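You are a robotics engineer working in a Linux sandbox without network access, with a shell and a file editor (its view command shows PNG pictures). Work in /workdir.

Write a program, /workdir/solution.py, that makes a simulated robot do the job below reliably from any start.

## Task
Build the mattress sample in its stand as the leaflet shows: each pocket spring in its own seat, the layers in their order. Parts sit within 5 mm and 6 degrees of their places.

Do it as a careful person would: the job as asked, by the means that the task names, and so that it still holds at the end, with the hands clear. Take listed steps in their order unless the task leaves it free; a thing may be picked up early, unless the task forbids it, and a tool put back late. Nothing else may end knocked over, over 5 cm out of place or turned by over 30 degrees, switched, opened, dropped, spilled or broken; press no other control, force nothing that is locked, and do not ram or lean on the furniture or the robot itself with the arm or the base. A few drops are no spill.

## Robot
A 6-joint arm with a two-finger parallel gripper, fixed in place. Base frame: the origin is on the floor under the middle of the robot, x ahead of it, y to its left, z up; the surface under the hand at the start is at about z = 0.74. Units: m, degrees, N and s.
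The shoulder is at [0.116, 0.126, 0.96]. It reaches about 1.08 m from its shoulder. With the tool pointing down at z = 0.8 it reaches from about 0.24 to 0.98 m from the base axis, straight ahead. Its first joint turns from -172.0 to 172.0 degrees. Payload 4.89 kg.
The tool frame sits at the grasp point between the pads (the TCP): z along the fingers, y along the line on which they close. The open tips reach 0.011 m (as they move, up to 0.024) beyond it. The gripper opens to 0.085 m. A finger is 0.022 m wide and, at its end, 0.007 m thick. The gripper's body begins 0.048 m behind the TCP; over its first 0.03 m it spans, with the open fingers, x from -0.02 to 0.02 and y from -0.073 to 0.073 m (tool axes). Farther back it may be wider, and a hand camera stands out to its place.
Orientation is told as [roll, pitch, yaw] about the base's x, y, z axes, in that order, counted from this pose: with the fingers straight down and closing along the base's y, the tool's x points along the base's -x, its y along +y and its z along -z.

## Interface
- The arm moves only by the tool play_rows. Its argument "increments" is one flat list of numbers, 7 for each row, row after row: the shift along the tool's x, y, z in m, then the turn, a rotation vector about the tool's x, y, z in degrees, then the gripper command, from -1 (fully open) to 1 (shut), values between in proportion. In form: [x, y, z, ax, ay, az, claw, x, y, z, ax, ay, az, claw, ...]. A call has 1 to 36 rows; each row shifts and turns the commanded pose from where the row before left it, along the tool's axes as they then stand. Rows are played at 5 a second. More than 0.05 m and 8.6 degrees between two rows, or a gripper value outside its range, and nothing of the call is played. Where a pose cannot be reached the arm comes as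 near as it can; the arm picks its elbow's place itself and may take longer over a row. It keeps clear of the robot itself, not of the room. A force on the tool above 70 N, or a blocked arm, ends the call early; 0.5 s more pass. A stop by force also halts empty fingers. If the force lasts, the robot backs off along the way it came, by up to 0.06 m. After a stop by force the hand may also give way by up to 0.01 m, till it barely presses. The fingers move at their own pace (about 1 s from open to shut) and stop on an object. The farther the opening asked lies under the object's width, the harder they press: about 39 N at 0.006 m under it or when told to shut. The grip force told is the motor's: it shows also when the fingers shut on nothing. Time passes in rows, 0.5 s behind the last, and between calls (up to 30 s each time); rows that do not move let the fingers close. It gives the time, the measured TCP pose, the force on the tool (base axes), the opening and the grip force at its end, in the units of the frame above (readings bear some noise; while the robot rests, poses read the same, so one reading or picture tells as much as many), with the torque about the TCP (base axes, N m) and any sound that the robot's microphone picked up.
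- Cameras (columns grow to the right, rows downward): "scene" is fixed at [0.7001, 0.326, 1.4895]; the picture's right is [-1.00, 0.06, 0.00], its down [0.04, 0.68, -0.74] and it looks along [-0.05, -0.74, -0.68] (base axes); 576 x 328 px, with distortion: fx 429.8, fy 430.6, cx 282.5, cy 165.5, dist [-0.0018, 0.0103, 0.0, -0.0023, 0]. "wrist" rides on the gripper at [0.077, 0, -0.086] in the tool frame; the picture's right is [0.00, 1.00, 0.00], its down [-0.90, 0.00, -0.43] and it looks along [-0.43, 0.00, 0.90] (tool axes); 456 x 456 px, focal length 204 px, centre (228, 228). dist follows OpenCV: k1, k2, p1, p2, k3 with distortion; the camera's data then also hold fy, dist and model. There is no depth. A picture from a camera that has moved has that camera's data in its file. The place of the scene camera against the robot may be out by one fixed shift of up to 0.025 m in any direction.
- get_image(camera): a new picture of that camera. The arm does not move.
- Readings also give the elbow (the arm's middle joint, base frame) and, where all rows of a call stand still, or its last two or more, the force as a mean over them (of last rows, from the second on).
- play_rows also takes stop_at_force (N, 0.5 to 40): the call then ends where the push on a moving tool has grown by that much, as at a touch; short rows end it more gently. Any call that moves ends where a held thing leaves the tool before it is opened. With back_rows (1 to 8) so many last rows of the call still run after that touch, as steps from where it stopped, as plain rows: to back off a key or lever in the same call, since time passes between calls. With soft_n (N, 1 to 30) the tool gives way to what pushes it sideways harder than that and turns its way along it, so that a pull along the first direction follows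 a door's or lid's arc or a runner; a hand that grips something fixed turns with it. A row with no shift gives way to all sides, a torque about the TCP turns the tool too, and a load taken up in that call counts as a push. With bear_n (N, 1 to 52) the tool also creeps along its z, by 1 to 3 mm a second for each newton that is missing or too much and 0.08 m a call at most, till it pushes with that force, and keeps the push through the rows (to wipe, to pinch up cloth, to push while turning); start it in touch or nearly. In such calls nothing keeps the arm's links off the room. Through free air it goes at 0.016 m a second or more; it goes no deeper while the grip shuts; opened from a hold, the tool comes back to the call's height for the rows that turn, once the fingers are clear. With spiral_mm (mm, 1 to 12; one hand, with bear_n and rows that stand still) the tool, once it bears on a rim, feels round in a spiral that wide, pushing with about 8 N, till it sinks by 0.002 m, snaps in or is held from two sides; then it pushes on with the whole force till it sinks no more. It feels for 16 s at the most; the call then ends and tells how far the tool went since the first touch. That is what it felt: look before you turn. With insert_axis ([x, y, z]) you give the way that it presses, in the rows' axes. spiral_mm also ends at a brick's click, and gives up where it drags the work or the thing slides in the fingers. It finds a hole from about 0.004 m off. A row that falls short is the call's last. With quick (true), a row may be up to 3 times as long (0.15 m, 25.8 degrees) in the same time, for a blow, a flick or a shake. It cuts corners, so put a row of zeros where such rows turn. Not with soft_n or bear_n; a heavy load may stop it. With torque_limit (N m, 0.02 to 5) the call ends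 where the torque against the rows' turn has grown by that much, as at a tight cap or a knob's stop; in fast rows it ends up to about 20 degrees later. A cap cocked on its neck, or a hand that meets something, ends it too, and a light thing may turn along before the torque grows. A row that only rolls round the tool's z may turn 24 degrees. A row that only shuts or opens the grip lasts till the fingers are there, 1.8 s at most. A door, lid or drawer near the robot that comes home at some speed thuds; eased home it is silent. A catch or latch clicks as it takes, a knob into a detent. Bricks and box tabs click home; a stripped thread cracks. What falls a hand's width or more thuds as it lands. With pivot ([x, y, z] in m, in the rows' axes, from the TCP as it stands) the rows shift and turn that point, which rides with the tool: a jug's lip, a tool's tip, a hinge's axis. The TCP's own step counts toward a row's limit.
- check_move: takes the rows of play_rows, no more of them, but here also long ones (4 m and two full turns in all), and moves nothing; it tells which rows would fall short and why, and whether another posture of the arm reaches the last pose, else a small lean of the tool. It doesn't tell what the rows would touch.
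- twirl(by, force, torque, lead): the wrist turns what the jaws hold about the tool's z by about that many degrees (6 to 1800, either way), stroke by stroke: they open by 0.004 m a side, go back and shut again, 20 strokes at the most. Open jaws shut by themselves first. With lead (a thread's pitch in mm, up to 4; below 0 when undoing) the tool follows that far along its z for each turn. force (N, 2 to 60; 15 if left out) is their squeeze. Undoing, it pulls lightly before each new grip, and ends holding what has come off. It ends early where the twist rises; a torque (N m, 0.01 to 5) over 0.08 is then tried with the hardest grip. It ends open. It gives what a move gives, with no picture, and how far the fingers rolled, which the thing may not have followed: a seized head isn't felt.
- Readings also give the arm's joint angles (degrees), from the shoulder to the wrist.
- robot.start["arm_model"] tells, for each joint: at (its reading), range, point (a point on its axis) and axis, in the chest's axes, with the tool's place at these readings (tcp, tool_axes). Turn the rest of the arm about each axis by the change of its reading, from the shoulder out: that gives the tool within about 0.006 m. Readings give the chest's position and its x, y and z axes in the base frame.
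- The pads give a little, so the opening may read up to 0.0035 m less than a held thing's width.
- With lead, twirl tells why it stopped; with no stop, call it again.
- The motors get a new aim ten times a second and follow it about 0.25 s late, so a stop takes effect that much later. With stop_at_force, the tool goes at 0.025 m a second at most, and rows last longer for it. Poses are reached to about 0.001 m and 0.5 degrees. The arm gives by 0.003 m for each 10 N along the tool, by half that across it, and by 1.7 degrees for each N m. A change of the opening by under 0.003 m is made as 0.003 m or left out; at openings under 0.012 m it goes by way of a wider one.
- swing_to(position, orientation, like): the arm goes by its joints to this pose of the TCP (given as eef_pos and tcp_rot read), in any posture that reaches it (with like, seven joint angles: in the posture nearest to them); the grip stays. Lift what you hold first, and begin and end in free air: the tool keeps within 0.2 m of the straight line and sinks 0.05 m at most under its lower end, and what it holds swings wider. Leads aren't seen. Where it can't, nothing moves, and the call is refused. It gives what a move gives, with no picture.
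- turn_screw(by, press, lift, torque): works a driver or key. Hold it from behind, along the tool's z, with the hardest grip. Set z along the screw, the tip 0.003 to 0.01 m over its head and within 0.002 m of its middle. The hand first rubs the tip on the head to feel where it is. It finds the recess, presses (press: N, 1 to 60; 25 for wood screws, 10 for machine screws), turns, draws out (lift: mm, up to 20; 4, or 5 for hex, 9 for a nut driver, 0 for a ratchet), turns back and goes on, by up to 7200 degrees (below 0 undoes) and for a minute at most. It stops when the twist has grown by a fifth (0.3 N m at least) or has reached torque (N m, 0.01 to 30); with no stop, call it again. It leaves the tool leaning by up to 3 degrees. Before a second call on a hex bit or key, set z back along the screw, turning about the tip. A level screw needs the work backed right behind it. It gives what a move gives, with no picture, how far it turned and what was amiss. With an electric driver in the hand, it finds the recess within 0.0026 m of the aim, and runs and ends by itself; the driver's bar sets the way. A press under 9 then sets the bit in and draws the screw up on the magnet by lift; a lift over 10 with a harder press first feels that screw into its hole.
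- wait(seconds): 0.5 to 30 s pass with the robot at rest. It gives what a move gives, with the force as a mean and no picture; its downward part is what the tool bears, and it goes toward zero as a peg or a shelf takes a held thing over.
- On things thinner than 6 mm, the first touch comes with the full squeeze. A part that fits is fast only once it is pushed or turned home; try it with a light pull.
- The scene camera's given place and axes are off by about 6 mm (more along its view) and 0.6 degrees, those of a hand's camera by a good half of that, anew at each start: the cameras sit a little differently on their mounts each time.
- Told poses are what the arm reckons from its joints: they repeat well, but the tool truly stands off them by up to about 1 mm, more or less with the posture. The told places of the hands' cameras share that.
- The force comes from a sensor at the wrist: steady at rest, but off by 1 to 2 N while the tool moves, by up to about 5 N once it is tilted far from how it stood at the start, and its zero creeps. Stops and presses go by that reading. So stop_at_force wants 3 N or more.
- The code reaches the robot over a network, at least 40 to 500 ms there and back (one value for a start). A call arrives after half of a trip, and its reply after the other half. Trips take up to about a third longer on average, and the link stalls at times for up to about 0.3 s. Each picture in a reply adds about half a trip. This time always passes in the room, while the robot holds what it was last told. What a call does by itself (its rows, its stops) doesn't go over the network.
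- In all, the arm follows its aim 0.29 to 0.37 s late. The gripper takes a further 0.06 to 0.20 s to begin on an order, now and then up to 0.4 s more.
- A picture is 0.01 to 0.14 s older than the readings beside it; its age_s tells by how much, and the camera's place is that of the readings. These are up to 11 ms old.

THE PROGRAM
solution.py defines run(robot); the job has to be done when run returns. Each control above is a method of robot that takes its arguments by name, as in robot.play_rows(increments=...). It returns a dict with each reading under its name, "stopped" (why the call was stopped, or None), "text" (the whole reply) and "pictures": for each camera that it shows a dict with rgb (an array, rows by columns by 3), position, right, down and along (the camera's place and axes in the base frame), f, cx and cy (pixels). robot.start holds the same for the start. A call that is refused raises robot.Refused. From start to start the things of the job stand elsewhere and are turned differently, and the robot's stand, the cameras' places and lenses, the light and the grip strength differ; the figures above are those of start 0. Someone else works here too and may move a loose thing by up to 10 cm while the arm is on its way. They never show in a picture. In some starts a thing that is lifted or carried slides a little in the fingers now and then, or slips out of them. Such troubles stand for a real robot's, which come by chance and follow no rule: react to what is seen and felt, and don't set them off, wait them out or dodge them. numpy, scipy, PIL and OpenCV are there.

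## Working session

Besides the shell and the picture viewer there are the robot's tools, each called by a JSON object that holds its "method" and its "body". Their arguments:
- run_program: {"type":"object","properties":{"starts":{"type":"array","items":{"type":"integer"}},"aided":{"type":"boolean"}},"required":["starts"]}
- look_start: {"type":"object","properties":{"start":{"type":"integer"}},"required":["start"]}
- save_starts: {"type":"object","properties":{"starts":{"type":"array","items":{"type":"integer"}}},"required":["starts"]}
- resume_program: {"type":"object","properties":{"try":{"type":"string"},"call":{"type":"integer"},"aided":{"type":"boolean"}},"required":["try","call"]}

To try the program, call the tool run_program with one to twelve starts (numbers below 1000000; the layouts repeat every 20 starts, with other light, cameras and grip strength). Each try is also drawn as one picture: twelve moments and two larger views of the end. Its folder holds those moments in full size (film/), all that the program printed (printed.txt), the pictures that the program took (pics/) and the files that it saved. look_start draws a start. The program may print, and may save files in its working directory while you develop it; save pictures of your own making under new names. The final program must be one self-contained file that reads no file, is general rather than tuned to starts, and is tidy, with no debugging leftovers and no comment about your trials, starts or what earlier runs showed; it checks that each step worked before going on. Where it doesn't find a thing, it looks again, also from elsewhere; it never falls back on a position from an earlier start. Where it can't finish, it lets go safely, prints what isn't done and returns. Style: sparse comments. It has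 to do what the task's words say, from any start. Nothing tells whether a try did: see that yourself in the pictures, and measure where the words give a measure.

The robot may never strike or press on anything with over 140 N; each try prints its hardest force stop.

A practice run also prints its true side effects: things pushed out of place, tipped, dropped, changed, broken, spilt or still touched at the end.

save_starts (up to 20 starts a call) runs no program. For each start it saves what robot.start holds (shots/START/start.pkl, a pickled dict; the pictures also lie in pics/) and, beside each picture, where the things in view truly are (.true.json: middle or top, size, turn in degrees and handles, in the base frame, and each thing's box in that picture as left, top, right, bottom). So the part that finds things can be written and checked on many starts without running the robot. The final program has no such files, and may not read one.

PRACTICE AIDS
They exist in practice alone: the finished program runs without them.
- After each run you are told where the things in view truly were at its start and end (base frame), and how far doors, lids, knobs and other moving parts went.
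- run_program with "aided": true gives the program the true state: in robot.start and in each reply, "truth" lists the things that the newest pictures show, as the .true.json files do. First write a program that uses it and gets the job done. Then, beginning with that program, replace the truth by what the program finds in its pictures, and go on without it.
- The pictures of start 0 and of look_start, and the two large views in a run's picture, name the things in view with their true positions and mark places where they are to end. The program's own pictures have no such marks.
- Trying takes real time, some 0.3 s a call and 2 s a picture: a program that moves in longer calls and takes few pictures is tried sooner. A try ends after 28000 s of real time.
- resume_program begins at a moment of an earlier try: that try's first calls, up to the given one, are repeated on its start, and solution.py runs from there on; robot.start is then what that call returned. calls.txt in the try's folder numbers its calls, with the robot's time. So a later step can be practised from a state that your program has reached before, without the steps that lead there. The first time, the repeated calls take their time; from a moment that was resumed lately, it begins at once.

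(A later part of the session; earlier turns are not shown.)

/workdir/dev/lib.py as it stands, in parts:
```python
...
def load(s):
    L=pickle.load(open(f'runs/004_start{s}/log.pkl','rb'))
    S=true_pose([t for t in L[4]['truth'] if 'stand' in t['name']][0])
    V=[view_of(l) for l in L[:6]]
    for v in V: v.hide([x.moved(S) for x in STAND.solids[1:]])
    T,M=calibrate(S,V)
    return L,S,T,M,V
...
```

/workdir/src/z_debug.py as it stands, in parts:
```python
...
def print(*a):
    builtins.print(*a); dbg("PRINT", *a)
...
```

```bash
cd /workdir && cat src/e_plan.py
```

```text
# ---------------------------------------------------------------- planning

HOVER, LIFT = 0.075, 0.025


def grips(shape):
    """Ways to hold a part, plainest first: a cost, and the tool's pose in the part's frame."""
    if shape.round:
        ways = [(abs(pitch) / 15, pose((0, 0, 0.03), pitch=pitch)) for pitch in range(-90, 91, 15)]
    else:
        ways = []
        for pitch, shift in product((0, 15, -15, 30, 45, 60), np.arange(-4, 5) * 0.02):
            a = np.radians(pitch)
            height = (0.011 + tip_travel(SHUT)) * np.cos(a) + 0.011 * abs(np.sin(a)) + 0.001 - shape.height / 2
            ways.append((abs(pitch) / 15 + 20 * abs(shift) + 600 * shift ** 2, pose((shift, 0, height), pitch=pitch)))
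    return [(cost, T @ DOWN) for cost, T in sorted(ways, key=lambda way: way[0])]


def crowding(room):
    return 3 * ramp(0.008 - room, 0, 0.005)


def turn_path(start, goal, spin):
    """Orientations from start to goal, by share of the way, turning about the vertical the short or long way."""
    change = Rotation.from_matrix(goal[:3, :3] @ start[:3, :3].T)
    yaw = wrap(2 * np.degrees(np.arctan2(*change.as_quat()[2:])))
    swing = (Rotation.from_euler("z", -yaw, degrees=True) * change).as_rotvec()
    yaw -= spin * 360 * np.sign(yaw)

    def at(share):
        turn = Rotation.from_rotvec(np.outer(share, (0, 0, np.radians(yaw)))) * Rotation.from_rotvec(np.outer(share, swing))
        return turn.as_matrix() @ start[:3, :3]
    return abs(yaw) + np.degrees(np.linalg.norm(swing)), at


class Planner:
    def __init__(self, arm, world):
        self.arm, self.world = arm, world
        self.whim = 0.0

    def obstacles(self, without=None):
        return self.world.solids(without) + [self.arm.body]

    def room(self, tool, rise, solids):
        """The open hand's clearance on its way straight down to a pose; negative where it cannot go."""
        if tool[2, 2] > -0.45 or apply(tool, hand_points(0.05, 0.02))[:, 2].min() < TABLE:
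            return -1
        tools = np.array([raised(tool, z) for z in np.linspace(0, rise, int(rise / 0.012) + 2)])
        margin, _, links = self.arm.posture(tools)
        if margin.min() < 0.7 or links[..., 2].min() < TABLE + 0.07 or clearance(links, solids, 0.07) < 0.07:
            return -1
        return clearance(apply(tools, hand_points(READY, 0.007)), solids, 0.01)

    def routes(self, start, goal, part=None, seat=None):
        """Clear paths between two tool poses, cheapest first. A part in the hand travels low."""
        a, b = start[:3, 3], goal[:3, 3]
        solids = self.obstacles(part)
        hand = hand_points(READY, 0.02)
        laden = hand if part is None else np.r_[hand, apply(seat, part.shape.hull)]
        under = 0 if part is None else TABLE - (laden @ start[:3, :3].T)[:, 2].min()
        vias = (a + b)[:2] / 2 + grid(*[np.arange(-3, 4) * 0.09] * 2)
        detours = np.linalg.norm(vias - a[:2], axis=1) + np.linalg.norm(vias - b[:2], axis=1) - np.linalg.norm((a - b)[:2])
        vias = [(0, a[:2], 0), (0, b[:2], 1)] + [(0.08, v, share) for v in vias[detours < 0.3] for share in (1, 0.5, 0)]
        floors = [z for z in np.arange(0.82, 1.12, 0.035) if z > min(a[2], b[2])] + [0]
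        options = []
        for (turn, at), floor, (cost, via, share) in product([turn_path(start, goal, spin) for spin in (0, 1)], floors, vias):
            first, second = max(floor, a[2]), max(floor, b[2])
            corners = np.array([a, [*a[:2], first], [*via, first], [*via, second], [*b[:2], second], b])
            lengths = np.linalg.norm(np.diff(corners, axis=0), axis=1)
            shares = np.array([0, 0, share, share, 1, 1])
            effort = lengths + 0.001 * turn * np.diff(shares)
            drop = 0 if part is None else (corners[1:, 2] + corners[:-1, 2]) / 2 - under
            options.append((cost + (effort * (1 + 6 * drop)).sum(), corners, lengths, shares, turn, at))
        for _, corners, lengths, shares, turn, at in sorted(options, key=lambda option: option[0]):
            counts = np.ceil(np.maximum(lengths / 0.025, np.diff(shares) * turn / 6) - 1e-6).astype(int)
            along = np.concatenate([[0]] + [leg + np.r_[np.arange(1, n + 1), n] / n for leg, n in enumerate(counts) if n])
            path = np.tile(np.eye(4), (len(along), 1, 1))
            path[:, :3, 3] = np.stack([np.interp(along, range(6), c) for c in corners.T], 1)
            path[:, :3, :3] = at(np.interp(along, range(6), shares))
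            margin, roll, links = self.arm.posture(path)
            if margin.min() < min(0, margin[0] - 0.2) or np.abs(np.diff(roll)).max(initial=0) > 90:
                continue
            level = (along >= 1) & (along <= 4) & (along > 0)
            if level.any() and clearance(apply(path[level], laden), solids, 0.018) < 0.018:
                continue
            if clearance(apply(path[along > 4], hand) if along[-1] > 4 else b, solids, 0.002) < 0.002:
                continue
            if clearance(links, solids, 0.065) >= 0.065:
                yield path

    def viewpoints(self, spot, yaw):
        """Tool poses from which the wrist camera looks down on a spot, best first."""
        azimuth = max(np.arctan2(spot[1], spot[0]), np.radians(-65))
        inward = unit(0.55 * np.array([np.cos(azimuth), np.sin(azimuth), 0]) - [*spot[:2], 0])
        for back in np.arange(0, 0.45, 0.06):
            lean = from_twist(np.r_[0, 0, 0, 0.7 * np.arctan2(back, 0.4) * np.cross([0, 0, 1], inward)])
            tool = shifted(lean @ pose(yaw=yaw) @ DOWN, [*spot[:2], 1.135] + back * inward) @ pose((-0.077, 0, 0.086))
            if self.arm.posture(tool[None])[0][0] > 1:
                yield tool

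    def variants(self, shape, T):
        """The poses that mean the same for this shape."""
        if not shape.round:
            return [T, T @ pose(yaw=180)]
        if tilt(T) < 10:
            T = T @ pose(yaw=heading(self.world.stand.pose) - heading(T))
        ends = [T] if tilt(T) < 45 else [T, T @ pose(roll=180)]
        return [end @ turn for end in ends for turn in spins(15, 360)]

    def targets(self, part, slot):
        """Poses to put a part in, with their costs: its slot or, without one, a free spot on the table."""
        shape, stand = part.shape, self.world.stand.pose
        if slot:
            place = self.world.place(slot)[1]
            toward_middle = 180 * ((inverse(stand) @ place)[0, 3] < 0)
            turns = (0, 180, -20, 20, 160, 200) if shape.round else (0, 180)
            return [(0.3 * shape.round * k, place @ pose(yaw=toward_middle + turn)) for k, turn in enumerate(turns)]
        rests = [(0, shape.height / 2, 0)] + [(5, shape.width / 2, pitch) for pitch in (90, -90) if shape.round]
        solids, found = self.obstacles(part), []
        for x, y, (cost, height, pitch) in product((0, -0.1, 0.1, -0.2, 0.2), (-0.15, -0.19, 0.15), rests):
            spot = stand @ pose((x, y, height))
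            ease = self.arm.posture((pose(spot[:3, 3], np.degrees(np.arctan2(spot[1, 3], spot[0, 3]))) @ DOWN)[None])[0][0]
            for T in spot @ spins(45, 360, pitch=pitch):
                if ease > 3 and clearance(apply(T, shape.hull), solids) > 0.035:
                    found.append((cost + 3 * apart(T, part.pose) + ramp(12 - ease, 0, 9), T))
        return found

    def headroom(self, part, target, slot):
        """How far above its target a part moves in."""
        if not slot:
            return 0.04
        return 0.122 if part.shape.round else max(TABLE + RIM + 0.022 - target[2, 3] + part.shape.height / 2, 0.022)

    def landings(self, part, seat, slot, targets):
        """The targets that the hand can serve, holding the part so, with their costs; cheapest first."""
        solids, count = self.obstacles(part), 0
        for cost, target in sorted(targets, key=lambda t: t[0]):
            room = self.room(target @ inverse(seat), max(self.headroom(part, target, slot), 0.06), solids)
            if room > 0.003:
                yield cost + crowding(room) + self.whim * RANDOM.random(), target
                count += 1
                if count == 6:
                    return

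    def approaches(self, part, seat, slot, target, start):
        """Where the hand stops to look before it puts the part down: beside the stand, or else above the target."""
        above = raised(target @ inverse(seat), self.headroom(part, target, slot))
        beside = [shifted(above, side * self.world.stand.pose[:3, 1]) for side in (-0.09, 0.09)] if slot else []
        stops = sorted(beside, key=lambda T: apart(T, start)) + [above]
        return [T for T in stops if self.arm.posture(between(above, T, 4))[0].min() > 0.3]

    def grasp(self, part, slot):
        """The tool pose at which to take a part so that it can go to the slot, or None."""
        targets, solids = self.targets(part, slot), self.obstacles()
        best, least = None, np.inf
        for cost, grip in grips(part.shape):
            if cost >= least or (slot and part.shape.round and cost > 2):
                break
            rooms = [(T @ grip, self.room(T @ grip, HOVER, solids)) for T in self.variants(part.shape, part.pose)]
            picks = [(crowding(room) + self.whim * RANDOM.random() + turn_between(self.arm.tool, tool) / 400, tool)
                     for tool, room in rooms if room > 0.003]
            seat = inverse(grip)
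            landings = list(self.landings(part, seat, slot, targets)) if picks else []
            pairs = [(cost + a + b + self.wrist_travel(tool, target @ grip) / 300, tool, target)
                     for (a, tool), (b, target) in product(picks, landings)]
            for total, tool, target in sorted(pairs, key=lambda pair: pair[0])[:2]:
                start = raised(tool, LIFT)
                stops = self.approaches(part, seat, slot, target, start) if total < least else []
                if any(self.linked(start, stop, part, seat) for stop in stops) and self.linked(self.arm.tool, raised(tool, HOVER)):
                    best, least = tool, total
        return best

    def linked(self, *journey):
        return next(self.routes(*journey), None) is not None

    def wrist_travel(self, a, b):
        return np.ptp(self.arm.posture(np.array([a, b]))[1])

    def next_move(self):
        """The part to take, its slot (None for a spot on the table) and the grasp."""
        world = self.world
        seated, slots = world.progress()
        loose = [p for p in world.parts if p not in seated and p.pose is not None]
        strays = [p for p in loose if world.in_stand(p)]
        wanted = []
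        for slot in slots:
            shape, place = world.place(slot)
            wanted += [(p, slot) for p in sorted(loose, key=lambda p: apart(p.pose, place)) if p.shape is shape]
        moves = [(p, slot) for p, slot in wanted if not strays or strays == [p]]
        moves += [(p, None) for p in strays or dict.fromkeys(p for p, _ in wanted)]
        near = [other for other in loose if any(other is not p and apart(other.pose, p.pose) < 0.16 for p, _ in moves)]
        for part, slot in moves + [(p, None) for p in near]:
            tool = None if world.covered(part) else self.grasp(part, slot)
            if tool is not None:
                return part, slot, tool
        raise Trouble("no part of the next step can be taken")
```

```bash
cd /workdir && cat src/f_job.py src/z_debug.py
```

```text
# ---------------------------------------------------------------- the job

class Job:
    ROUNDS = 32
    # Spots in the stand's frame to look at, each with the hand's yaw against the stand.
    NEAR = ((-0.3, 0.07, 90), (0, 0.07, 90), (0.3, 0.07, 90), (0.12, 0, 180), (-0.12, 0, 0))
    WIDE = ((-0.5, 0.15, 30), (-0.3, -0.2, 60), (0, -0.22, 90), (0.3, -0.2, 120), (0.5, 0.15, 150), (0, 0.2, 160))

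    def __init__(self, robot):
        self.arm, self.world = Arm(robot), World()
        self.planner = Planner(self.arm, self.world)
        self.mount = None
        self.held = self.seat = None
        self.unsure = True

    # ---- moving

    def mind(self, touch_expected=False):
        """Checks the move just made for a slip or a collision."""
        arm, part = self.arm, self.held
        if part:
            part.put(arm.tool @ self.seat)
            if arm.squeeze < 0.7:
                self.held = None
                part.put(None)
                raise Trouble(f"the {part.shape.name} slipped out of the fingers")
        if arm.stopped and not touch_expected:
            raise Trouble(f"the arm stopped: {arm.stopped}")

    def go(self, goal, step=0.02):
        self.arm.go(goal, step)
        self.mind()

    def feel(self, goal):
        """Moves slowly; tells how far short of the goal a touch ended the move."""
        touched = self.arm.feel(goal)
        self.mind(touch_expected=True)
        return apart(self.arm.tool, goal) if touched else 0.0

    def travel(self, goals):
        """Takes a clear route to the first goal that has one; tells whether there was any."""
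        for goal in goals:
            for path in islice(self.planner.routes(self.arm.tool, goal, self.held, self.seat), 0, 40, 7):
                if self.arm.agrees(path):
                    self.arm.follow(path)
                    self.mind()
                    return True
        return False

    def rise(self, height):
        """Goes straight up, as far as the arm reaches."""
        for z in np.arange(height - self.arm.tool[2, 3], 0.005, -0.02):
            if self.arm.posture(between(self.arm.tool, raised(self.arm.tool, z), 8))[0].min() > -0.5:
                return self.go(raised(self.arm.tool, z))

    # ---- looking

    def view(self):
        view = View(self.arm.picture("wrist"), self.arm.tool, self.arm.opening, self.mount)
        if self.world.stand.pose is not None:
            self.world.balance(view)
        return view

    def views_of(self, spots):
        stand = self.world.stand.pose
        return [self.view() for x, y, yaw in spots
                if self.travel(self.planner.viewpoints((stand @ pose((x, y, 0)))[:3, 3], heading(stand) + yaw))]

    def find_stand(self):
        """Takes a hint from the scene camera, and sweeps the table where that does not lead to the stand."""
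        table = patch(pose(), (-0.6, 1.1), (-1.1, 1.1), (0,), 0.012)
        self.rise(1.06)
        for azimuth in (None, -45, 0, -85, 40, 80):
            if azimuth is not None:
                self.travel(self.planner.viewpoints((pose(yaw=azimuth) @ pose((0.6, 0, 0)))[:3, 3], azimuth))
            for camera in ("scene", "wrist"):
                view = self.view() if camera == "wrist" else View(self.arm.picture(camera))
                view.balance(patch(self.arm.tool, (-0.3, 0.3), (-0.3, 0.3), (0,), 0.03))
                rating, T = search(STAND, [view], table, spins(4), FLAT)
                if rating > 0.4 and self.confirm_stand(T):
                    return
        raise Trouble("the stand was not found")

    def confirm_stand(self, hint):
        outward = hint[:3, 1] * np.sign(hint[:2, 1] @ hint[:2, 3])
        self.travel(self.planner.viewpoints(hint[:3, 3], np.degrees(np.arctan2(outward[1], outward[0]))))
        view = self.view()
        view.balance(patch(hint, (-0.4, 0.4), (-0.2, 0.2), (0,), 0.03))
        rating, T = search(STAND, [view], patch(hint, (-0.1, 0.1), (-0.1, 0.1), (0,), 0.007), spins(4), FLAT)
        if rating > POOR:
            self.world.move_stand(T)
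        return rating > POOR

    def survey(self):
        """Looks at everything from several sides, and further afield for what is missing."""
        world = self.world
        if world.stand.pose is None:
            self.find_stand()
        views = self.views_of(self.NEAR)
        if len(views) < 2:
            raise Trouble("the hand has no way to its viewpoints")
        if self.mount is None:
            world.prepare(views, world.stand)
            T, mount = calibrate(world.stand.pose, views)
            if support(STAND, T, views) > GOOD:
                self.mount = mount
                world.move_stand(T)
        if self.mount is None or not world.track_stand(views):
            world.stand.put(None)
            raise Trouble("the stand is not where it was seen")
        world.take_stock(views)
        for part in world.lost():
            if part.pose is None and part.last_seen is not None:
                x, y = (inverse(world.stand.pose) @ part.last_seen)[:2, 3]
                views += self.views_of([(x + dx, min(y + dy, 0.2), yaw) for dx, dy, yaw in ((-0.1, 0, 20), (0, -0.1, 90), (0.1, 0, 160))])
                world.take_stock(views[-6:])
        if world.lost():
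            world.take_stock(views[:5] + self.views_of(self.WIDE))
        self.unsure = False

    def look(self):
        """Checks the part in the hand, the stand and the parts near the hand in a new picture."""
        world, view = self.world, self.view()
        if self.held:
            self.measure_held(view)
        if world.track_stand([view]) is False:
            raise Trouble("the stand is not where it was seen")
        for part in world.parts:
            if part is not self.held and part.pose is not None and not world.covered(part):
                if np.linalg.norm((part.pose - view.tool)[:2, 3]) < 0.17 and world.track(part, [view]) is False:
                    self.unsure = True

    def between_fingers(self, part, guess, view, spread):
        """The rating and the pose of a part in or next to the grip."""
        self.world.prepare([view], part)
        slides = [(0, 0), (0, 0.006)] + [(x, 0) for x in (-0.006, 0.006)]
        guesses = [shifted(guess, view.tool[:3, :3] @ (x, 0, z)) for x, z in slides if not z or spread[2] > 0.001]
        best = (0, guess)
        for T in guesses:
            T = fit(part.shape, T, [view], spread, (10, 7, 4, 3, 2, 2))
            best = max(best, (support(part.shape, T, [view]) - 0.04 * (best[0] > 0), T), key=lambda c: c[0])
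            if best[0] > 0.85:
                break
        return best

    def measure_held(self, view):
        shape = self.held.shape
        spread = (0.004, 0.004, 0.005, 3, 3, 0.01) if shape.round else (0.002, 0.002, 0.005, 0.3, 3, 1)
        rating, T = self.between_fingers(self.held, view.tool @ self.seat, view, spread)
        if rating < POOR:
            raise Trouble(f"the {shape.name} is not in the fingers as it was taken")
        self.seat = inverse(view.tool) @ T
        self.held.put(T)

    # ---- handling

    def reach_next(self):
        """Brings the open hand above the next part, following it if it has been moved."""
        arm = self.arm
        looked_at = None
        for _ in range(5):
            part, slot, tool = self.planner.next_move()
            hover = raised(tool, HOVER)
            if part is looked_at and apart(arm.tool, hover) < 0.012 and turn_between(arm.tool, hover) < 6:
                return part, slot, tool
            arm.asked = READY
            if not self.travel([hover]):
                raise Trouble(f"there is no clear way to the {part.shape.name}")
            self.look()
            looked_at = part
            if part.pose is None:
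                raise Trouble(f"the {part.shape.name} is not where it was seen")
        raise Trouble("the next part does not stay where it was seen")

    def pick(self, part, tool):
        arm, shape = self.arm, part.shape
        self.go(raised(tool, HOVER))
        if self.feel(tool) > 0.003:
            raise Trouble(f"the hand met something on its way down to the {shape.name}")
        spread = (0.004, 0.004, 0.0003, 0.1, 0.1, 1) if lies_flat(shape, part.pose) else (0.003, 0.003, 0.003, 2, 2, 2)
        rating, T = self.between_fingers(part, part.pose, self.view(), spread)
        if rating < POOR or apart(T, part.pose) > 0.006:
            raise Trouble(f"the {shape.name} is not where it was seen")
        arm.grip(SHUT)
        if arm.squeeze < 0.7:
            raise Trouble(f"the fingers closed on nothing instead of the {shape.name}")
        options = [inverse(arm.tool) @ variant for variant in self.planner.variants(shape, T)]
        seat = max(options, key=lambda seat: seat[1, 1] - (seat[:3, 2] @ seat[:3, 3] > 0 and shape.round))
        seat[1, 3] = 0
        self.held, self.seat = part, seat
        self.go(raised(arm.tool, LIFT), 0.01)

    def carry(self, slot):
        """Takes the held part to where it can move in; gives the target, or None if there is no way."""
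        part, planner = self.held, self.planner
        options = planner.landings(part, self.seat, slot, planner.targets(part, slot))
        for _, target in sorted(options, key=lambda o: o[0] + planner.wrist_travel(self.arm.tool, o[1] @ inverse(self.seat)) / 300):
            if self.travel(planner.approaches(part, self.seat, slot, target, self.arm.tool)):
                return target
        return None

    def insert(self, slot, target):
        """Lowers the held part into its slot; tells whether it sits right there."""
        part, shape = self.held, self.held.shape

        def tool_at(height):
            places = [T for _, T in self.planner.targets(part, slot)]
            return raised(min(places, key=lambda T: turn_between(T, target)), height) @ inverse(self.seat)

        self.look()
        headroom = self.planner.headroom(part, target, slot)
        if not self.travel([tool_at(headroom)]):
            return False
        entry = 0.016 if shape.round else max(headroom - 0.014, 0.012)
        for _ in range(3):
            self.go(tool_at(headroom))
            short = self.feel(tool_at(entry))
            if not short:
                self.look()
                self.go(tool_at(entry))
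                self.feel(tool_at(-0.001))
            self.measure_held(self.view())
            off, turn = misfit(shape, part.pose, self.world.place(slot)[1])
            if off < 0.003 and turn < 3:
                return True
            print(f"The {shape.name} stopped {1000 * off:.0f} mm and {turn:.0f} degrees off its place; lifting it again.")
            self.go(raised(self.arm.tool, tool_at(headroom)[2, 3] - self.arm.tool[2, 3]), 0.01)
            self.look()
        return False

    def set_aside(self):
        """Puts the held part on a free spot of the table, or else down where it is."""
        part = self.held
        target = self.carry(None)
        if target is None:
            lowest = apply(part.pose, part.shape.hull)[:, 2].min()
            self.feel(raised(self.arm.tool, TABLE - lowest))
        else:
            try:
                self.measure_held(self.view())
            except Trouble as trouble:
                print(f"Putting it down as it is: {trouble}.")
            self.go(raised(target, 0.03) @ inverse(self.seat))
            self.feel(raised(target, -0.001) @ inverse(self.seat))
        self.release()

    def release(self):
        self.held = self.seat = None
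        self.arm.grip(READY)
        self.rise(self.arm.tool[2, 3] + HOVER)

    def transfer(self):
        part, slot, tool = self.reach_next()
        self.pick(part, tool)
        target = self.carry(slot) if slot else None
        if target is not None and self.insert(slot, target):
            self.release()
        else:
            self.set_aside()
        self.look()

    def back_off(self):
        """Leaves the hand empty and clear of the things."""
        if self.held:
            self.rise(self.arm.tool[2, 3] + LIFT)
            self.set_aside()
        elif self.arm.asked != READY:
            self.arm.grip(READY)
        self.rise(max(self.arm.tool[2, 3], TABLE + RIM + 0.04))

    def done(self):
        return self.world.stand.pose is not None and not self.unsure and not self.world.progress()[1]

    def build(self):
        troubled = False
        for _ in range(self.ROUNDS):
            try:
                if troubled:
                    self.back_off()
                    troubled = False
                if self.unsure:
                    self.survey()
                if self.done():
                    return
                self.transfer()
                self.planner.whim = 0.0
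            except Trouble as trouble:
                print(f"Taking stock again: {trouble}.")
                troubled = self.unsure = True
                self.planner.whim += 0.5

    def finish(self):
        try:
            self.back_off()
            self.rise(1.06)
        except Trouble as trouble:
            print(f"While leaving: {trouble}.")
        seated = [] if self.world.stand.pose is None else self.world.progress()[0]
        missing = [part.shape.name for part in self.world.parts if part not in seated]
        print("Not in place: " + ", ".join(missing) + "." if missing else "The sample is built.")


def run(robot):
    job = Job(robot)
    job.build()
    job.finish()


# ================================================================ DEV ONLY
import pickle, time, traceback, builtins
_LOG, _OUT = [], open("debug.txt", "w")
def dbg(*a):
    _OUT.write(" ".join(str(x) for x in a) + "\n"); _OUT.flush()
def print(*a):
    builtins.print(*a); dbg("PRINT", *a)
def mm(v): return np.round(np.asarray(v) * 1000, 1).tolist()
class _Spy:
    def __init__(s, r): s.r, s.start, s.Refused, s.truth, s.t, s.n = r, r.start, r.Refused, None, 0, 0
    def play_rows(s, **k):
        r = s.r.play_rows(**k); s.t = r["time"]; s.last = r; s.n += 1
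        if r["stopped"] or "out of reach" in r["text"]: dbg("   stop", s.n, r["stopped"], r["eef_pos"], r["ft_force"], r["width"], r["grasp_force"], "" if r["stopped"] else r["text"][:200])
        return r
    def check_move(s, **k):
        r = s.r.check_move(**k); s.n += 1
        if "fall short" in r["text"]: dbg("   check", r["text"][:150])
        return r
    def get_image(s, **k):
        r = s.r.get_image(**k); s.truth = r.get("truth"); s.pic = r["pictures"][k["camera"]]; s.n += 1
        return r
def _wrap(cls, name, after):
    f = getattr(cls, name)
    def g(self, *a, **k):
        r = f(self, *a, **k); after(self, r, *a); return r
    setattr(cls, name, g)
def _true(shape, T):
    ts = [t for t in (SPY.truth or [])[:8] if t["name"] in getattr(shape, "name", "stand") or (shape.round and "spring" in t["name"])]
    if T is None or not ts: return ""
    t = min(ts, key=lambda t: np.linalg.norm(t["centre"] - T[:3, 3]))
    return f"err {mm((T[:3, 3] - t['centre']) @ JOB.world.stand.pose[:3, :3])} tilt {t['tilt']}"
def _rel(T):
    if T is None: return None
    D = inverse(JOB.world.stand.pose) @ T
    return f"{mm(D[:3, 3])} yaw {heading(D):.1f} tilt {tilt(D):.1f}"
def _view(job, v):
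    import inspect
    tag = [f.function for f in inspect.stack()[2:4]]
    _LOG.append(dict(cam="wrist", pic=SPY.pic, tool=job.arm.tool, width=job.arm.opening, truth=SPY.truth, mount=job.mount, tag=tag[0] + "<" + tag[1], call=SPY.n,
                     poses=[t.pose for t in (job.world.stand, job.world.leaflet, *job.world.parts)], held=job.held and job.world.parts.index(job.held), seat=job.seat))
    cam = inverse(job.arm.tool @ pose((.077, 0, -.086)) @ pose(pitch=-25.5) @ pose(yaw=90)) @ v.told
    dbg(f" pic {len(_LOG) - 1} call {SPY.n} t {SPY.t} {tag} z {job.arm.tool[2, 3]:.3f} w {job.arm.opening} f {job.arm.squeeze} cam {mm(cam[:3, 3])}")
_wrap(Job, "view", _view)
_wrap(Job, "measure_held", lambda j, r, v: dbg("   held", mm(j.seat[:3, 3]), np.round(np.degrees(to_twist(DOWN @ j.seat)[3:]), 1).tolist(), "at", _rel(j.held.pose), _true(j.held.shape, j.held.pose)))
_wrap(Job, "between_fingers", lambda j, r, p, *a: dbg(f"   fingers {r[0]:.2f}"))
_wrap(Job, "go", lambda j, r, g, *a: dbg("   go", mm((inverse(g) @ j.arm.tool)[:3, 3]), np.round(np.degrees(to_twist(inverse(g) @ j.arm.tool)[3:]), 2).tolist()))
_wrap(Job, "feel", lambda j, r, g: dbg("   feel", mm((inverse(g) @ j.arm.tool)[:3, 3]), np.round(np.degrees(to_twist(inverse(g) @ j.arm.tool)[3:]), 2).tolist(), SPY.last["ft_force"]))
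_wrap(Job, "survey", lambda j, r: dbg("SURVEY mount", mm(j.mount[:3, 3]), "stand", mm(j.world.stand.pose[:2, 3]), "leaflet", _rel(j.world.leaflet.pose), *[f"\n    {p.shape.name} {_rel(p.pose)} {_true(p.shape, p.pose)}" for p in j.world.parts]))
_wrap(World, "track", lambda w, r, p, v: r is not None and len(v) == 1 and dbg("   track", p.shape.name, r, _rel(p.pose), p.pose is not None and f"{support(p.shape, p.pose, v):.2f}", _true(p.shape, p.pose)))
_wrap(World, "find", lambda w, r, p, v, *a: dbg("   find", p.shape.name, len(v), _rel(p.pose), p.pose is not None and f"{rate(p.shape, p.pose, v):.2f}", _true(p.shape, p.pose)))
_wrap(World, "track_stand", lambda w, r, v: r is not None and dbg("   stand", r, mm(w.stand.pose[:2, 3]), f"{heading(w.stand.pose):.2f} {support(STAND, w.stand.pose, v):.2f} exp {exposure(STAND, w.stand.pose, v):.2f}"))
_wrap(Planner, "next_move", lambda p, r: dbg("MOVE", r[0].shape.name, r[1], "tool in part", mm((inverse(r[0].pose) @ r[2])[:3, 3]), f"lean {180 - tilt(r[2]):.0f}"))
def run(robot):
    global SPY, JOB
    SPY = _Spy(robot); t0 = time.process_time()
    JOB = Job(SPY)
    try:
        JOB.build(); JOB.finish()
    except Exception:
        print(traceback.format_exc()[-900:])
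    dbg("END t", SPY.t, "cpu", round(time.process_time() - t0), "pics", len(_LOG))
    pickle.dump(_LOG, open("log.pkl", "wb"))
```

```bash
cd /workdir && head -70 runs/007_start4/debug.txt; cat dev/lib.py dev/show.py
```

```text
   go [0.1, 0.2, 0.1] [0.0, -0.0, 0.0]
 pic 0 call 5 t 7.8 ['confirm_stand', 'find_stand'] z 1.049 w 0.0853 f 0.1 cam [-0.5, 0.2, 0.2]
 pic 1 call 8 t 13.7 ['views_of', 'survey'] z 1.049 w 0.0853 f 0.1 cam [-0.5, 0.3, 0.1]
 pic 2 call 11 t 19.5 ['views_of', 'survey'] z 1.049 w 0.0853 f 0.1 cam [-0.7, 0.5, 0.3]
 pic 3 call 14 t 25.2 ['views_of', 'survey'] z 1.049 w 0.0853 f 0.0 cam [-0.7, 0.5, 0.3]
 pic 4 call 17 t 31.6 ['views_of', 'survey'] z 1.049 w 0.0853 f 0.1 cam [-0.1, -0.5, -0.0]
 pic 5 call 20 t 40.9 ['views_of', 'survey'] z 1.049 w 0.0853 f 0.0 cam [-0.3, 0.8, 0.1]
PRINT Taking stock again: the stand is not where it was seen.
   go [-0.0, -0.1, -0.5] [0.1, -0.0, -0.0]
 pic 6 call 26 t 51.6 ['confirm_stand', 'find_stand'] z 1.048 w 0.0725 f 0.2 cam [-0.5, 0.2, 0.1]
 pic 7 call 29 t 57.7 ['views_of', 'survey'] z 1.049 w 0.0725 f 0.0 cam [-0.7, 0.4, 0.1]
 pic 8 call 32 t 62.9 ['views_of', 'survey'] z 1.050 w 0.0725 f 0.1 cam [-0.8, 0.3, 0.2]
 pic 9 call 35 t 68.4 ['views_of', 'survey'] z 1.049 w 0.0725 f 0.0 cam [-0.4, 0.2, 0.1]
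 pic 10 call 38 t 74.8 ['views_of', 'survey'] z 1.050 w 0.0725 f 0.0 cam [-0.2, -0.6, 0.2]
 pic 11 call 41 t 84.0 ['views_of', 'survey'] z 1.049 w 0.0725 f 0.1 cam [-0.0, 0.7, 0.5]
   stand True [570.6, 99.5] -90.05 0.80 exp 1.00
   find base foam 5 [-382.8, 56.4, 11.1] yaw 118.6 tilt 0.1 0.91 err [0.8, 0.3, -0.6] tilt 0
   find felt pad 5 [330.6, 101.0, 8.1] yaw -107.0 tilt 0.0 0.95 err [1.2, -0.7, -0.2] tilt 0
   find latex layer 5 [-209.4, 50.1, 11.7] yaw 89.8 tilt 0.1 0.84 err [1.2, -0.2, -0.1] tilt 0
   find blue spring 5 [81.0, 201.9, 50.2] yaw 102.3 tilt 0.1 0.92 err [0.8, 0.4, 0.2] tilt 0
   find blue spring 5 [81.0, 201.7, 50.3] yaw -86.2 tilt 0.1 0.92 err [0.8, 0.2, 0.3] tilt 0
   find quilted top 5 [203.9, 92.0, 12.9] yaw 88.9 tilt 0.1 0.85 err [0.6, -0.6, -0.2] tilt 0
   find white spring 5 [-26.4, 144.7, 50.4] yaw -160.6 tilt 0.2 0.91 err [0.3, 0.3, 0.5] tilt 0
   find white spring 5 [57.0, 119.3, 50.0] yaw -62.3 tilt 0.0 0.92 err [0.7, -0.2, -0.0] tilt 0
SURVEY mount [-2.5, -3.7, -2.3] stand [570.6, 99.5] leaflet [13.9, 292.0, 0.1] yaw 1.3 tilt 0.1 
    base foam [-382.8, 56.4, 11.1] yaw 118.6 tilt 0.1 err [0.8, 0.3, -0.6] tilt 0 
    white spring [-26.4, 144.7, 50.4] yaw -160.6 tilt 0.2 err [0.3, 0.3, 0.5] tilt 0 
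    blue spring [81.0, 201.9, 50.2] yaw 102.3 tilt 0.1 err [0.8, 0.4, 0.2] tilt 0 
    blue spring [81.0, 201.7, 50.3] yaw -86.2 tilt 0.1 err [0.8, 0.2, 0.3] tilt 0 
    white spring [57.0, 119.3, 50.0] yaw -62.3 tilt 0.0 err [0.7, -0.2, -0.0] tilt 0 
    felt pad [330.6, 101.0, 8.1] yaw -107.0 tilt 0.0 err [1.2, -0.7, -0.2] tilt 0 
    latex layer [-209.4, 50.1, 11.7] yaw 89.8 tilt 0.1 err [1.2, -0.2, -0.1] tilt 0 
    quilted top [203.9, 92.0, 12.9] yaw 88.9 tilt 0.1 err [0.6, -0.6, -0.2] tilt 0
MOVE base foam (0, 0) tool in part [-0.0, -0.0, 12.0] lean 0
 pic 12 call 44 t 98.8 ['look', 'reach_next'] z 0.839 w 0.0725 f 0.1 cam [-0.8, 0.1, 0.1]
   track base foam True [-382.8, 56.3, 11.5] yaw 118.6 tilt 0.1 0.87 err [0.8, 0.2, -0.2] tilt 0
MOVE base foam (0, 0) tool in part [0.0, 0.0, 12.0] lean 0
   go [0.6, -0.1, -0.6] [-0.1, -0.0, -0.23]
   feel [-0.2, -0.3, -0.3] [-0.1, -0.0, -0.23] [-0.8, -0.1, 1.1]
 pic 13 call 47 t 106.0 ['pick', 'transfer'] z 0.764 w 0.0725 f 0.1 cam [-0.5, -0.1, -0.2]
   fingers 0.88
   go [0.1, -0.0, -0.3] [-0.0, -0.0, 0.1]
 pic 14 call 53 t 123.6 ['look', 'insert'] z 0.969 w 0.0393 f 3.6 cam [0.4, 0.7, 0.1]
   fingers 0.19
PRINT Taking stock again: the base foam is not in the fingers as it was taken.
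   go [0.0, 0.2, -0.2] [0.0, 0.0, -0.0]
 pic 15 call 57 t 132.6 ['set_aside', 'back_off'] z 0.804 w 0.0393 f 4.5 cam [0.3, 0.8, 0.3]
   fingers 0.22
PRINT Putting it down as it is: the base foam is not in the fingers as it was taken.
   go [-0.3, 0.8, 0.2] [0.02, -0.1, -0.02]
   stop 59 stopped in row 8: the force on the tool changed by as much as was asked; the commanded pose now lies on the row's line, as far along as the tool got [0.4203, 0.199, 0.7638] [-0.2, -0.2, 1.3] 0.0393 3.9 
   feel [-0.3, -0.3, -0.9] [0.02, -0.1, -0.02] [-0.2, -0.2, 1.3]
   go [-0.0, -0.4, 0.5] [-0.0, 0.0, -0.0]
   go [-0.1, -0.5, -0.3] [-0.0, 0.0, -0.0]
 pic 16 call 65 t 150.9 ['views_of', 'survey'] z 1.049 w 0.072 f 0.1 cam [-0.7, 0.1, -0.3]
 pic 17 call 68 t 156.7 ['views_of', 'survey'] z 1.048 w 0.072 f 0.0 cam [-0.4, 0.3, 0.3]
 pic 18 call 71 t 162.5 ['views_of', 'survey'] z 1.049 w 0.072 f 0.1 cam [-0.7, 0.4, 0.3]
 pic 19 call 74 t 168.8 ['views_of', 'survey'] z 1.048 w 0.072 f 0.1 cam [-0.2, -0.4, -0.3]
 pic 20 call 77 t 178.2 ['views_of', 'survey'] z 1.048 w 0.072 f 0.1 cam [0.0, 0.5, 0.4]
   stand True [570.6, 99.3] -90.04 0.79 exp 1.00
SURVEY mount [-2.5, -3.7, -2.3] stand [570.6, 99.3] leaflet [13.8, 292.0, -0.0] yaw 1.3 tilt 0.1 
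    base foam [-98.6, -149.9, 11.9] yaw -0.2 tilt 0.1 err [1.0, -0.3, -0.1] tilt 0 
    white spring [-26.4, 144.6, 50.2] yaw 111.6 tilt 0.1 err [0.4, 0.2, 0.3] tilt 0 
    blue spring [80.9, 201.9, 50.1] yaw 102.3 tilt 0.1 err [0.8, 0.4, 0.2] tilt 0 
    blue spring [80.9, 201.7, 50.2] yaw -86.2 tilt 0.1 err [0.8, 0.2, 0.3] tilt 0 
    white spring [57.0, 119.5, 50.1] yaw 97.5 tilt 0.1 err [0.9, -0.0, 0.1] tilt 0 
    felt pad [330.5, 101.2, 8.1] yaw -107.0 tilt 0.1 err [1.3, -0.4, -0.1] tilt 0 
    latex layer [-209.4, 50.1, 11.8] yaw 89.8 tilt 0.1 err [1.4, -0.2, 0.0] tilt 0 
    quilted top [203.9, 92.1, 12.8] yaw 88.9 tilt 0.1 err [0.6, -0.4, -0.2] tilt 0
MOVE base foam (0, 0) tool in part [-20.0, -0.0, 12.0] lean 0
import glob,pickle,json,sys,time
exec(''.join(open(f).read() for f in sorted(glob.glob('/workdir/src/[a-y]_*.py'))))
sys.path.insert(0,'/workdir')
from dev.mont import mont
np.set_printoptions(precision=2,suppress=True,linewidth=200)
def tool_of(l): return pose(l['p'],l['rot'][2],l['rot'][1],l['rot'][0])@DOWN
def view_of(l,mount=None): return View(l['pic'],tool_of(l) if l['cam']=='wrist' else None,l['width'],mount if l['cam']=='wrist' else None)
def draw(v,items=(),f=1,mask=True):
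    im=np.clip(v.rgb[:,:,::-1],0,255).astype('u1').copy()
    if mask:
        m=cv2.resize((v.reach<8).astype('u1'),None,fx=3,fy=3,interpolation=cv2.INTER_NEAREST)[:im.shape[0],:im.shape[1]]
        im[cv2.morphologyEx(m,cv2.MORPH_GRADIENT,np.ones((2,2),'u1'))>0]=(255,0,255)
    im=cv2.resize(im,None,fx=f,fy=f,interpolation=cv2.INTER_CUBIC)
    for s,T in items:
        p=apply(T,s.outline(v,T)[0]);uv=v.project(p)[0];seen=v.sight(p)[2]
        for q,o in zip(uv,seen):
            if np.abs(q).max()<2000: cv2.circle(im,tuple(int(x) for x in np.rint(((q+.5)*f-.5)*16)),14,(0,0,255) if o else (255,255,0),-1,cv2.LINE_AA,4)
    return im
def true_pose(t):
    c=list(t['centre'])
    if 'stand' in t['name']:c[2]=.74
    return pose(c,t['yaw'])
SH=[FOAM,WHITE,BLUE,BLUE,WHITE,FELT,LATEX,QUILT]
def load(s):
    L=pickle.load(open(f'runs/004_start{s}/log.pkl','rb'))
    S=true_pose([t for t in L[4]['truth'] if 'stand' in t['name']][0])
    V=[view_of(l) for l in L[:6]]
    for v in V: v.hide([x.moved(S) for x in STAND.solids[1:]])
    T,M=calibrate(S,V)
    return L,S,T,M,V
ALL=[STAND,LEAFLET]+SH
def logview(l): return View(l['pic'],l['tool'],l['width'],l['mount'])
def logworld(l):
    W=World()
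    for t,T in zip((W.stand,W.leaflet,*W.parts),l['poses']): t.put(T)
    return W
def getlog(r): return pickle.load(open(glob.glob(f'/workdir/runs/{r}/log.pkl')[0],'rb'))
from dev.lib import *
# usage: show run idx...  (draws the poses known at the next picture)
L=getlog(sys.argv[1]);ims=[];idx=[int(i) for i in sys.argv[2:]]
for i in idx:
    l=L[i];n=L[min(i+1,len(L)-1)];v=logview(l);P=list(n['poses'])
    if l['held'] is not None: P[l['held']+2]=l['tool']@(n['seat'] if n['held']==l['held'] else l['seat'])
    elif n['held'] is not None: P[n['held']+2]=l['poses'][n['held']+2]
    v.hide([])
    im=draw(v,[],1,False)
    for k,(s,T) in enumerate(zip(ALL,P)):
        if T is None: continue
        v.hide([x.moved(U) for j,(u,U) in enumerate(zip(ALL,P)) if j!=k and U is not None for x in u.solids])
        p=apply(T,s.outline(v,T)[0]);uv=v.project(p)[0][v.sight(p)[2]]
        for q in uv: cv2.circle(im,tuple(int(x) for x in np.rint(q*16)),10,(0,0,255),-1,cv2.LINE_AA,4)
    ims.append(im)
mont(ims,'pics/w.png',min(4,len(ims)),tags=[f"{i} {L[i]['tag']}" for i in idx])
```

```bash
cd /workdir && cat > dev/t_sq.py <<'EOF'
from dev.lib import *
L=pickle.load(open('runs/004_start4/log.pkl','rb'))
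for i,l in enumerate(L): print(i,l['tag'] if 'tag' in l else l.keys(),l['cam'],l['width'])
EOF
python3 -m dev.t_sq; cat dev/mont.py; cat dev/t_hand.py
```

```text
0 survey+ wrist 0.0853
1 survey wrist 0.0853
2 survey- wrist 0.0853
3 standA wrist 0.0853
4 standC wrist 0.0853
5 standB wrist 0.0853
6 near base foam wrist 0.0853
7 grip base foam wrist 0.0445
8 over base foam wrist 0.0428
9 left base foam wrist 0.0707
10 near pocket spring wrist 0.0853
11 grip pocket spring wrist 0.0508
12 over pocket spring wrist 0.0508
13 left pocket spring wrist 0.0705
14 near pocket spring wrist 0.0853
15 grip pocket spring wrist 0.0508
16 over pocket spring wrist 0.0508
17 left pocket spring wrist 0.0705
18 near pocket spring wrist 0.0853
19 grip pocket spring wrist 0.0508
20 over pocket spring wrist 0.0508
21 left pocket spring wrist 0.07
22 near pocket spring wrist 0.0853
23 grip pocket spring wrist 0.05
24 over pocket spring wrist 0.05
25 left pocket spring wrist 0.07
26 near felt pad wrist 0.0853
27 grip felt pad wrist 0.0432
28 over felt pad wrist 0.044
29 left felt pad wrist 0.0707
30 near latex layer wrist 0.0853
31 grip latex layer wrist 0.0455
32 over latex layer wrist 0.0408
33 left latex layer wrist 0.0705
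34 near quilted top wrist 0.0853
35 grip quilted top wrist 0.056
36 over quilted top wrist 0.056
37 left quilted top wrist 0.07
38 end scene scene 0.07
import pickle,cv2,numpy as np,sys
def mont(ims,out,cols=4,tags=None):
    ims=[np.ascontiguousarray(i) for i in ims]
    H=max(i.shape[0] for i in ims);W=max(i.shape[1] for i in ims)
    o=[]
    for k,i in enumerate(ims):
        b=np.zeros((H,W,3),np.uint8);b[:i.shape[0],:i.shape[1]]=i
        if tags: cv2.putText(b,str(tags[k]),(4,H-8),0,0.55,(0,255,255),1,cv2.LINE_AA)
        o.append(b)
    while len(o)%cols:o.append(o[0]*0)
    cv2.imwrite(out,np.vstack([np.hstack(o[r:r+cols]) for r in range(0,len(o),cols)]))
if __name__=='__main__':
    L=pickle.load(open(sys.argv[1]+'/log.pkl','rb'))
    if len(sys.argv)==2: print([(i,l.get('tag')) for i,l in enumerate(L)]);sys.exit()
    idx=[int(x) for x in sys.argv[2:]]
    mont([L[i]['pic']['rgb'][:,:,::-1] for i in idx],'pics/w.png',tags=[f"{i} {L[i].get('tag')}" for i in idx])
from dev.lib import *
ims=[]
for s in (2,4,7,17):
    L,S,T,M,V=load(s)
    if s==2: print(L[12]['truth'][1])
    for i in range(10,26):
        l=L[i]
        if 'spring' not in l['tag'] or l['tag'][:4] not in('grip','over'):continue
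        v=view_of(l,M)
        k=min(range(1,5),key=lambda k:np.linalg.norm(np.array(l['truth'][k]['centre'])-v.tool[:3,3]))
        P=pose(l['truth'][k]['centre'],heading(v.tool))
        G=v.tool@DOWN@pose((0,0,-.03))@pose(yaw=180)
        F=fit(SH[k],G,[v],(.004,.001,.008,2,5,.01))
        a=inverse(G)@F
        print(s,i,l['tag'][:4],SH[k].colour,'true',(inverse(G)@P)[:3,3]*1000,'fit',a[:3,3]*1000,np.degrees(to_twist(a)[3:5]),'bottom',(apply(a,np.array([[0,0,-.05]]))[0,:2]*1000),support(SH[k],F,[v]).round(2),l['truth'][k].get('tilt'))
        if s in (4,7) and i<18: ims.append(draw(v,[(SH[k],F)],1))
mont(ims,'pics/w.png')
```

```bash
cd /workdir && python3 -m dev.mont runs/004_start4 7 8 27 28 31 32 35 36
```

```text
(no output)
```

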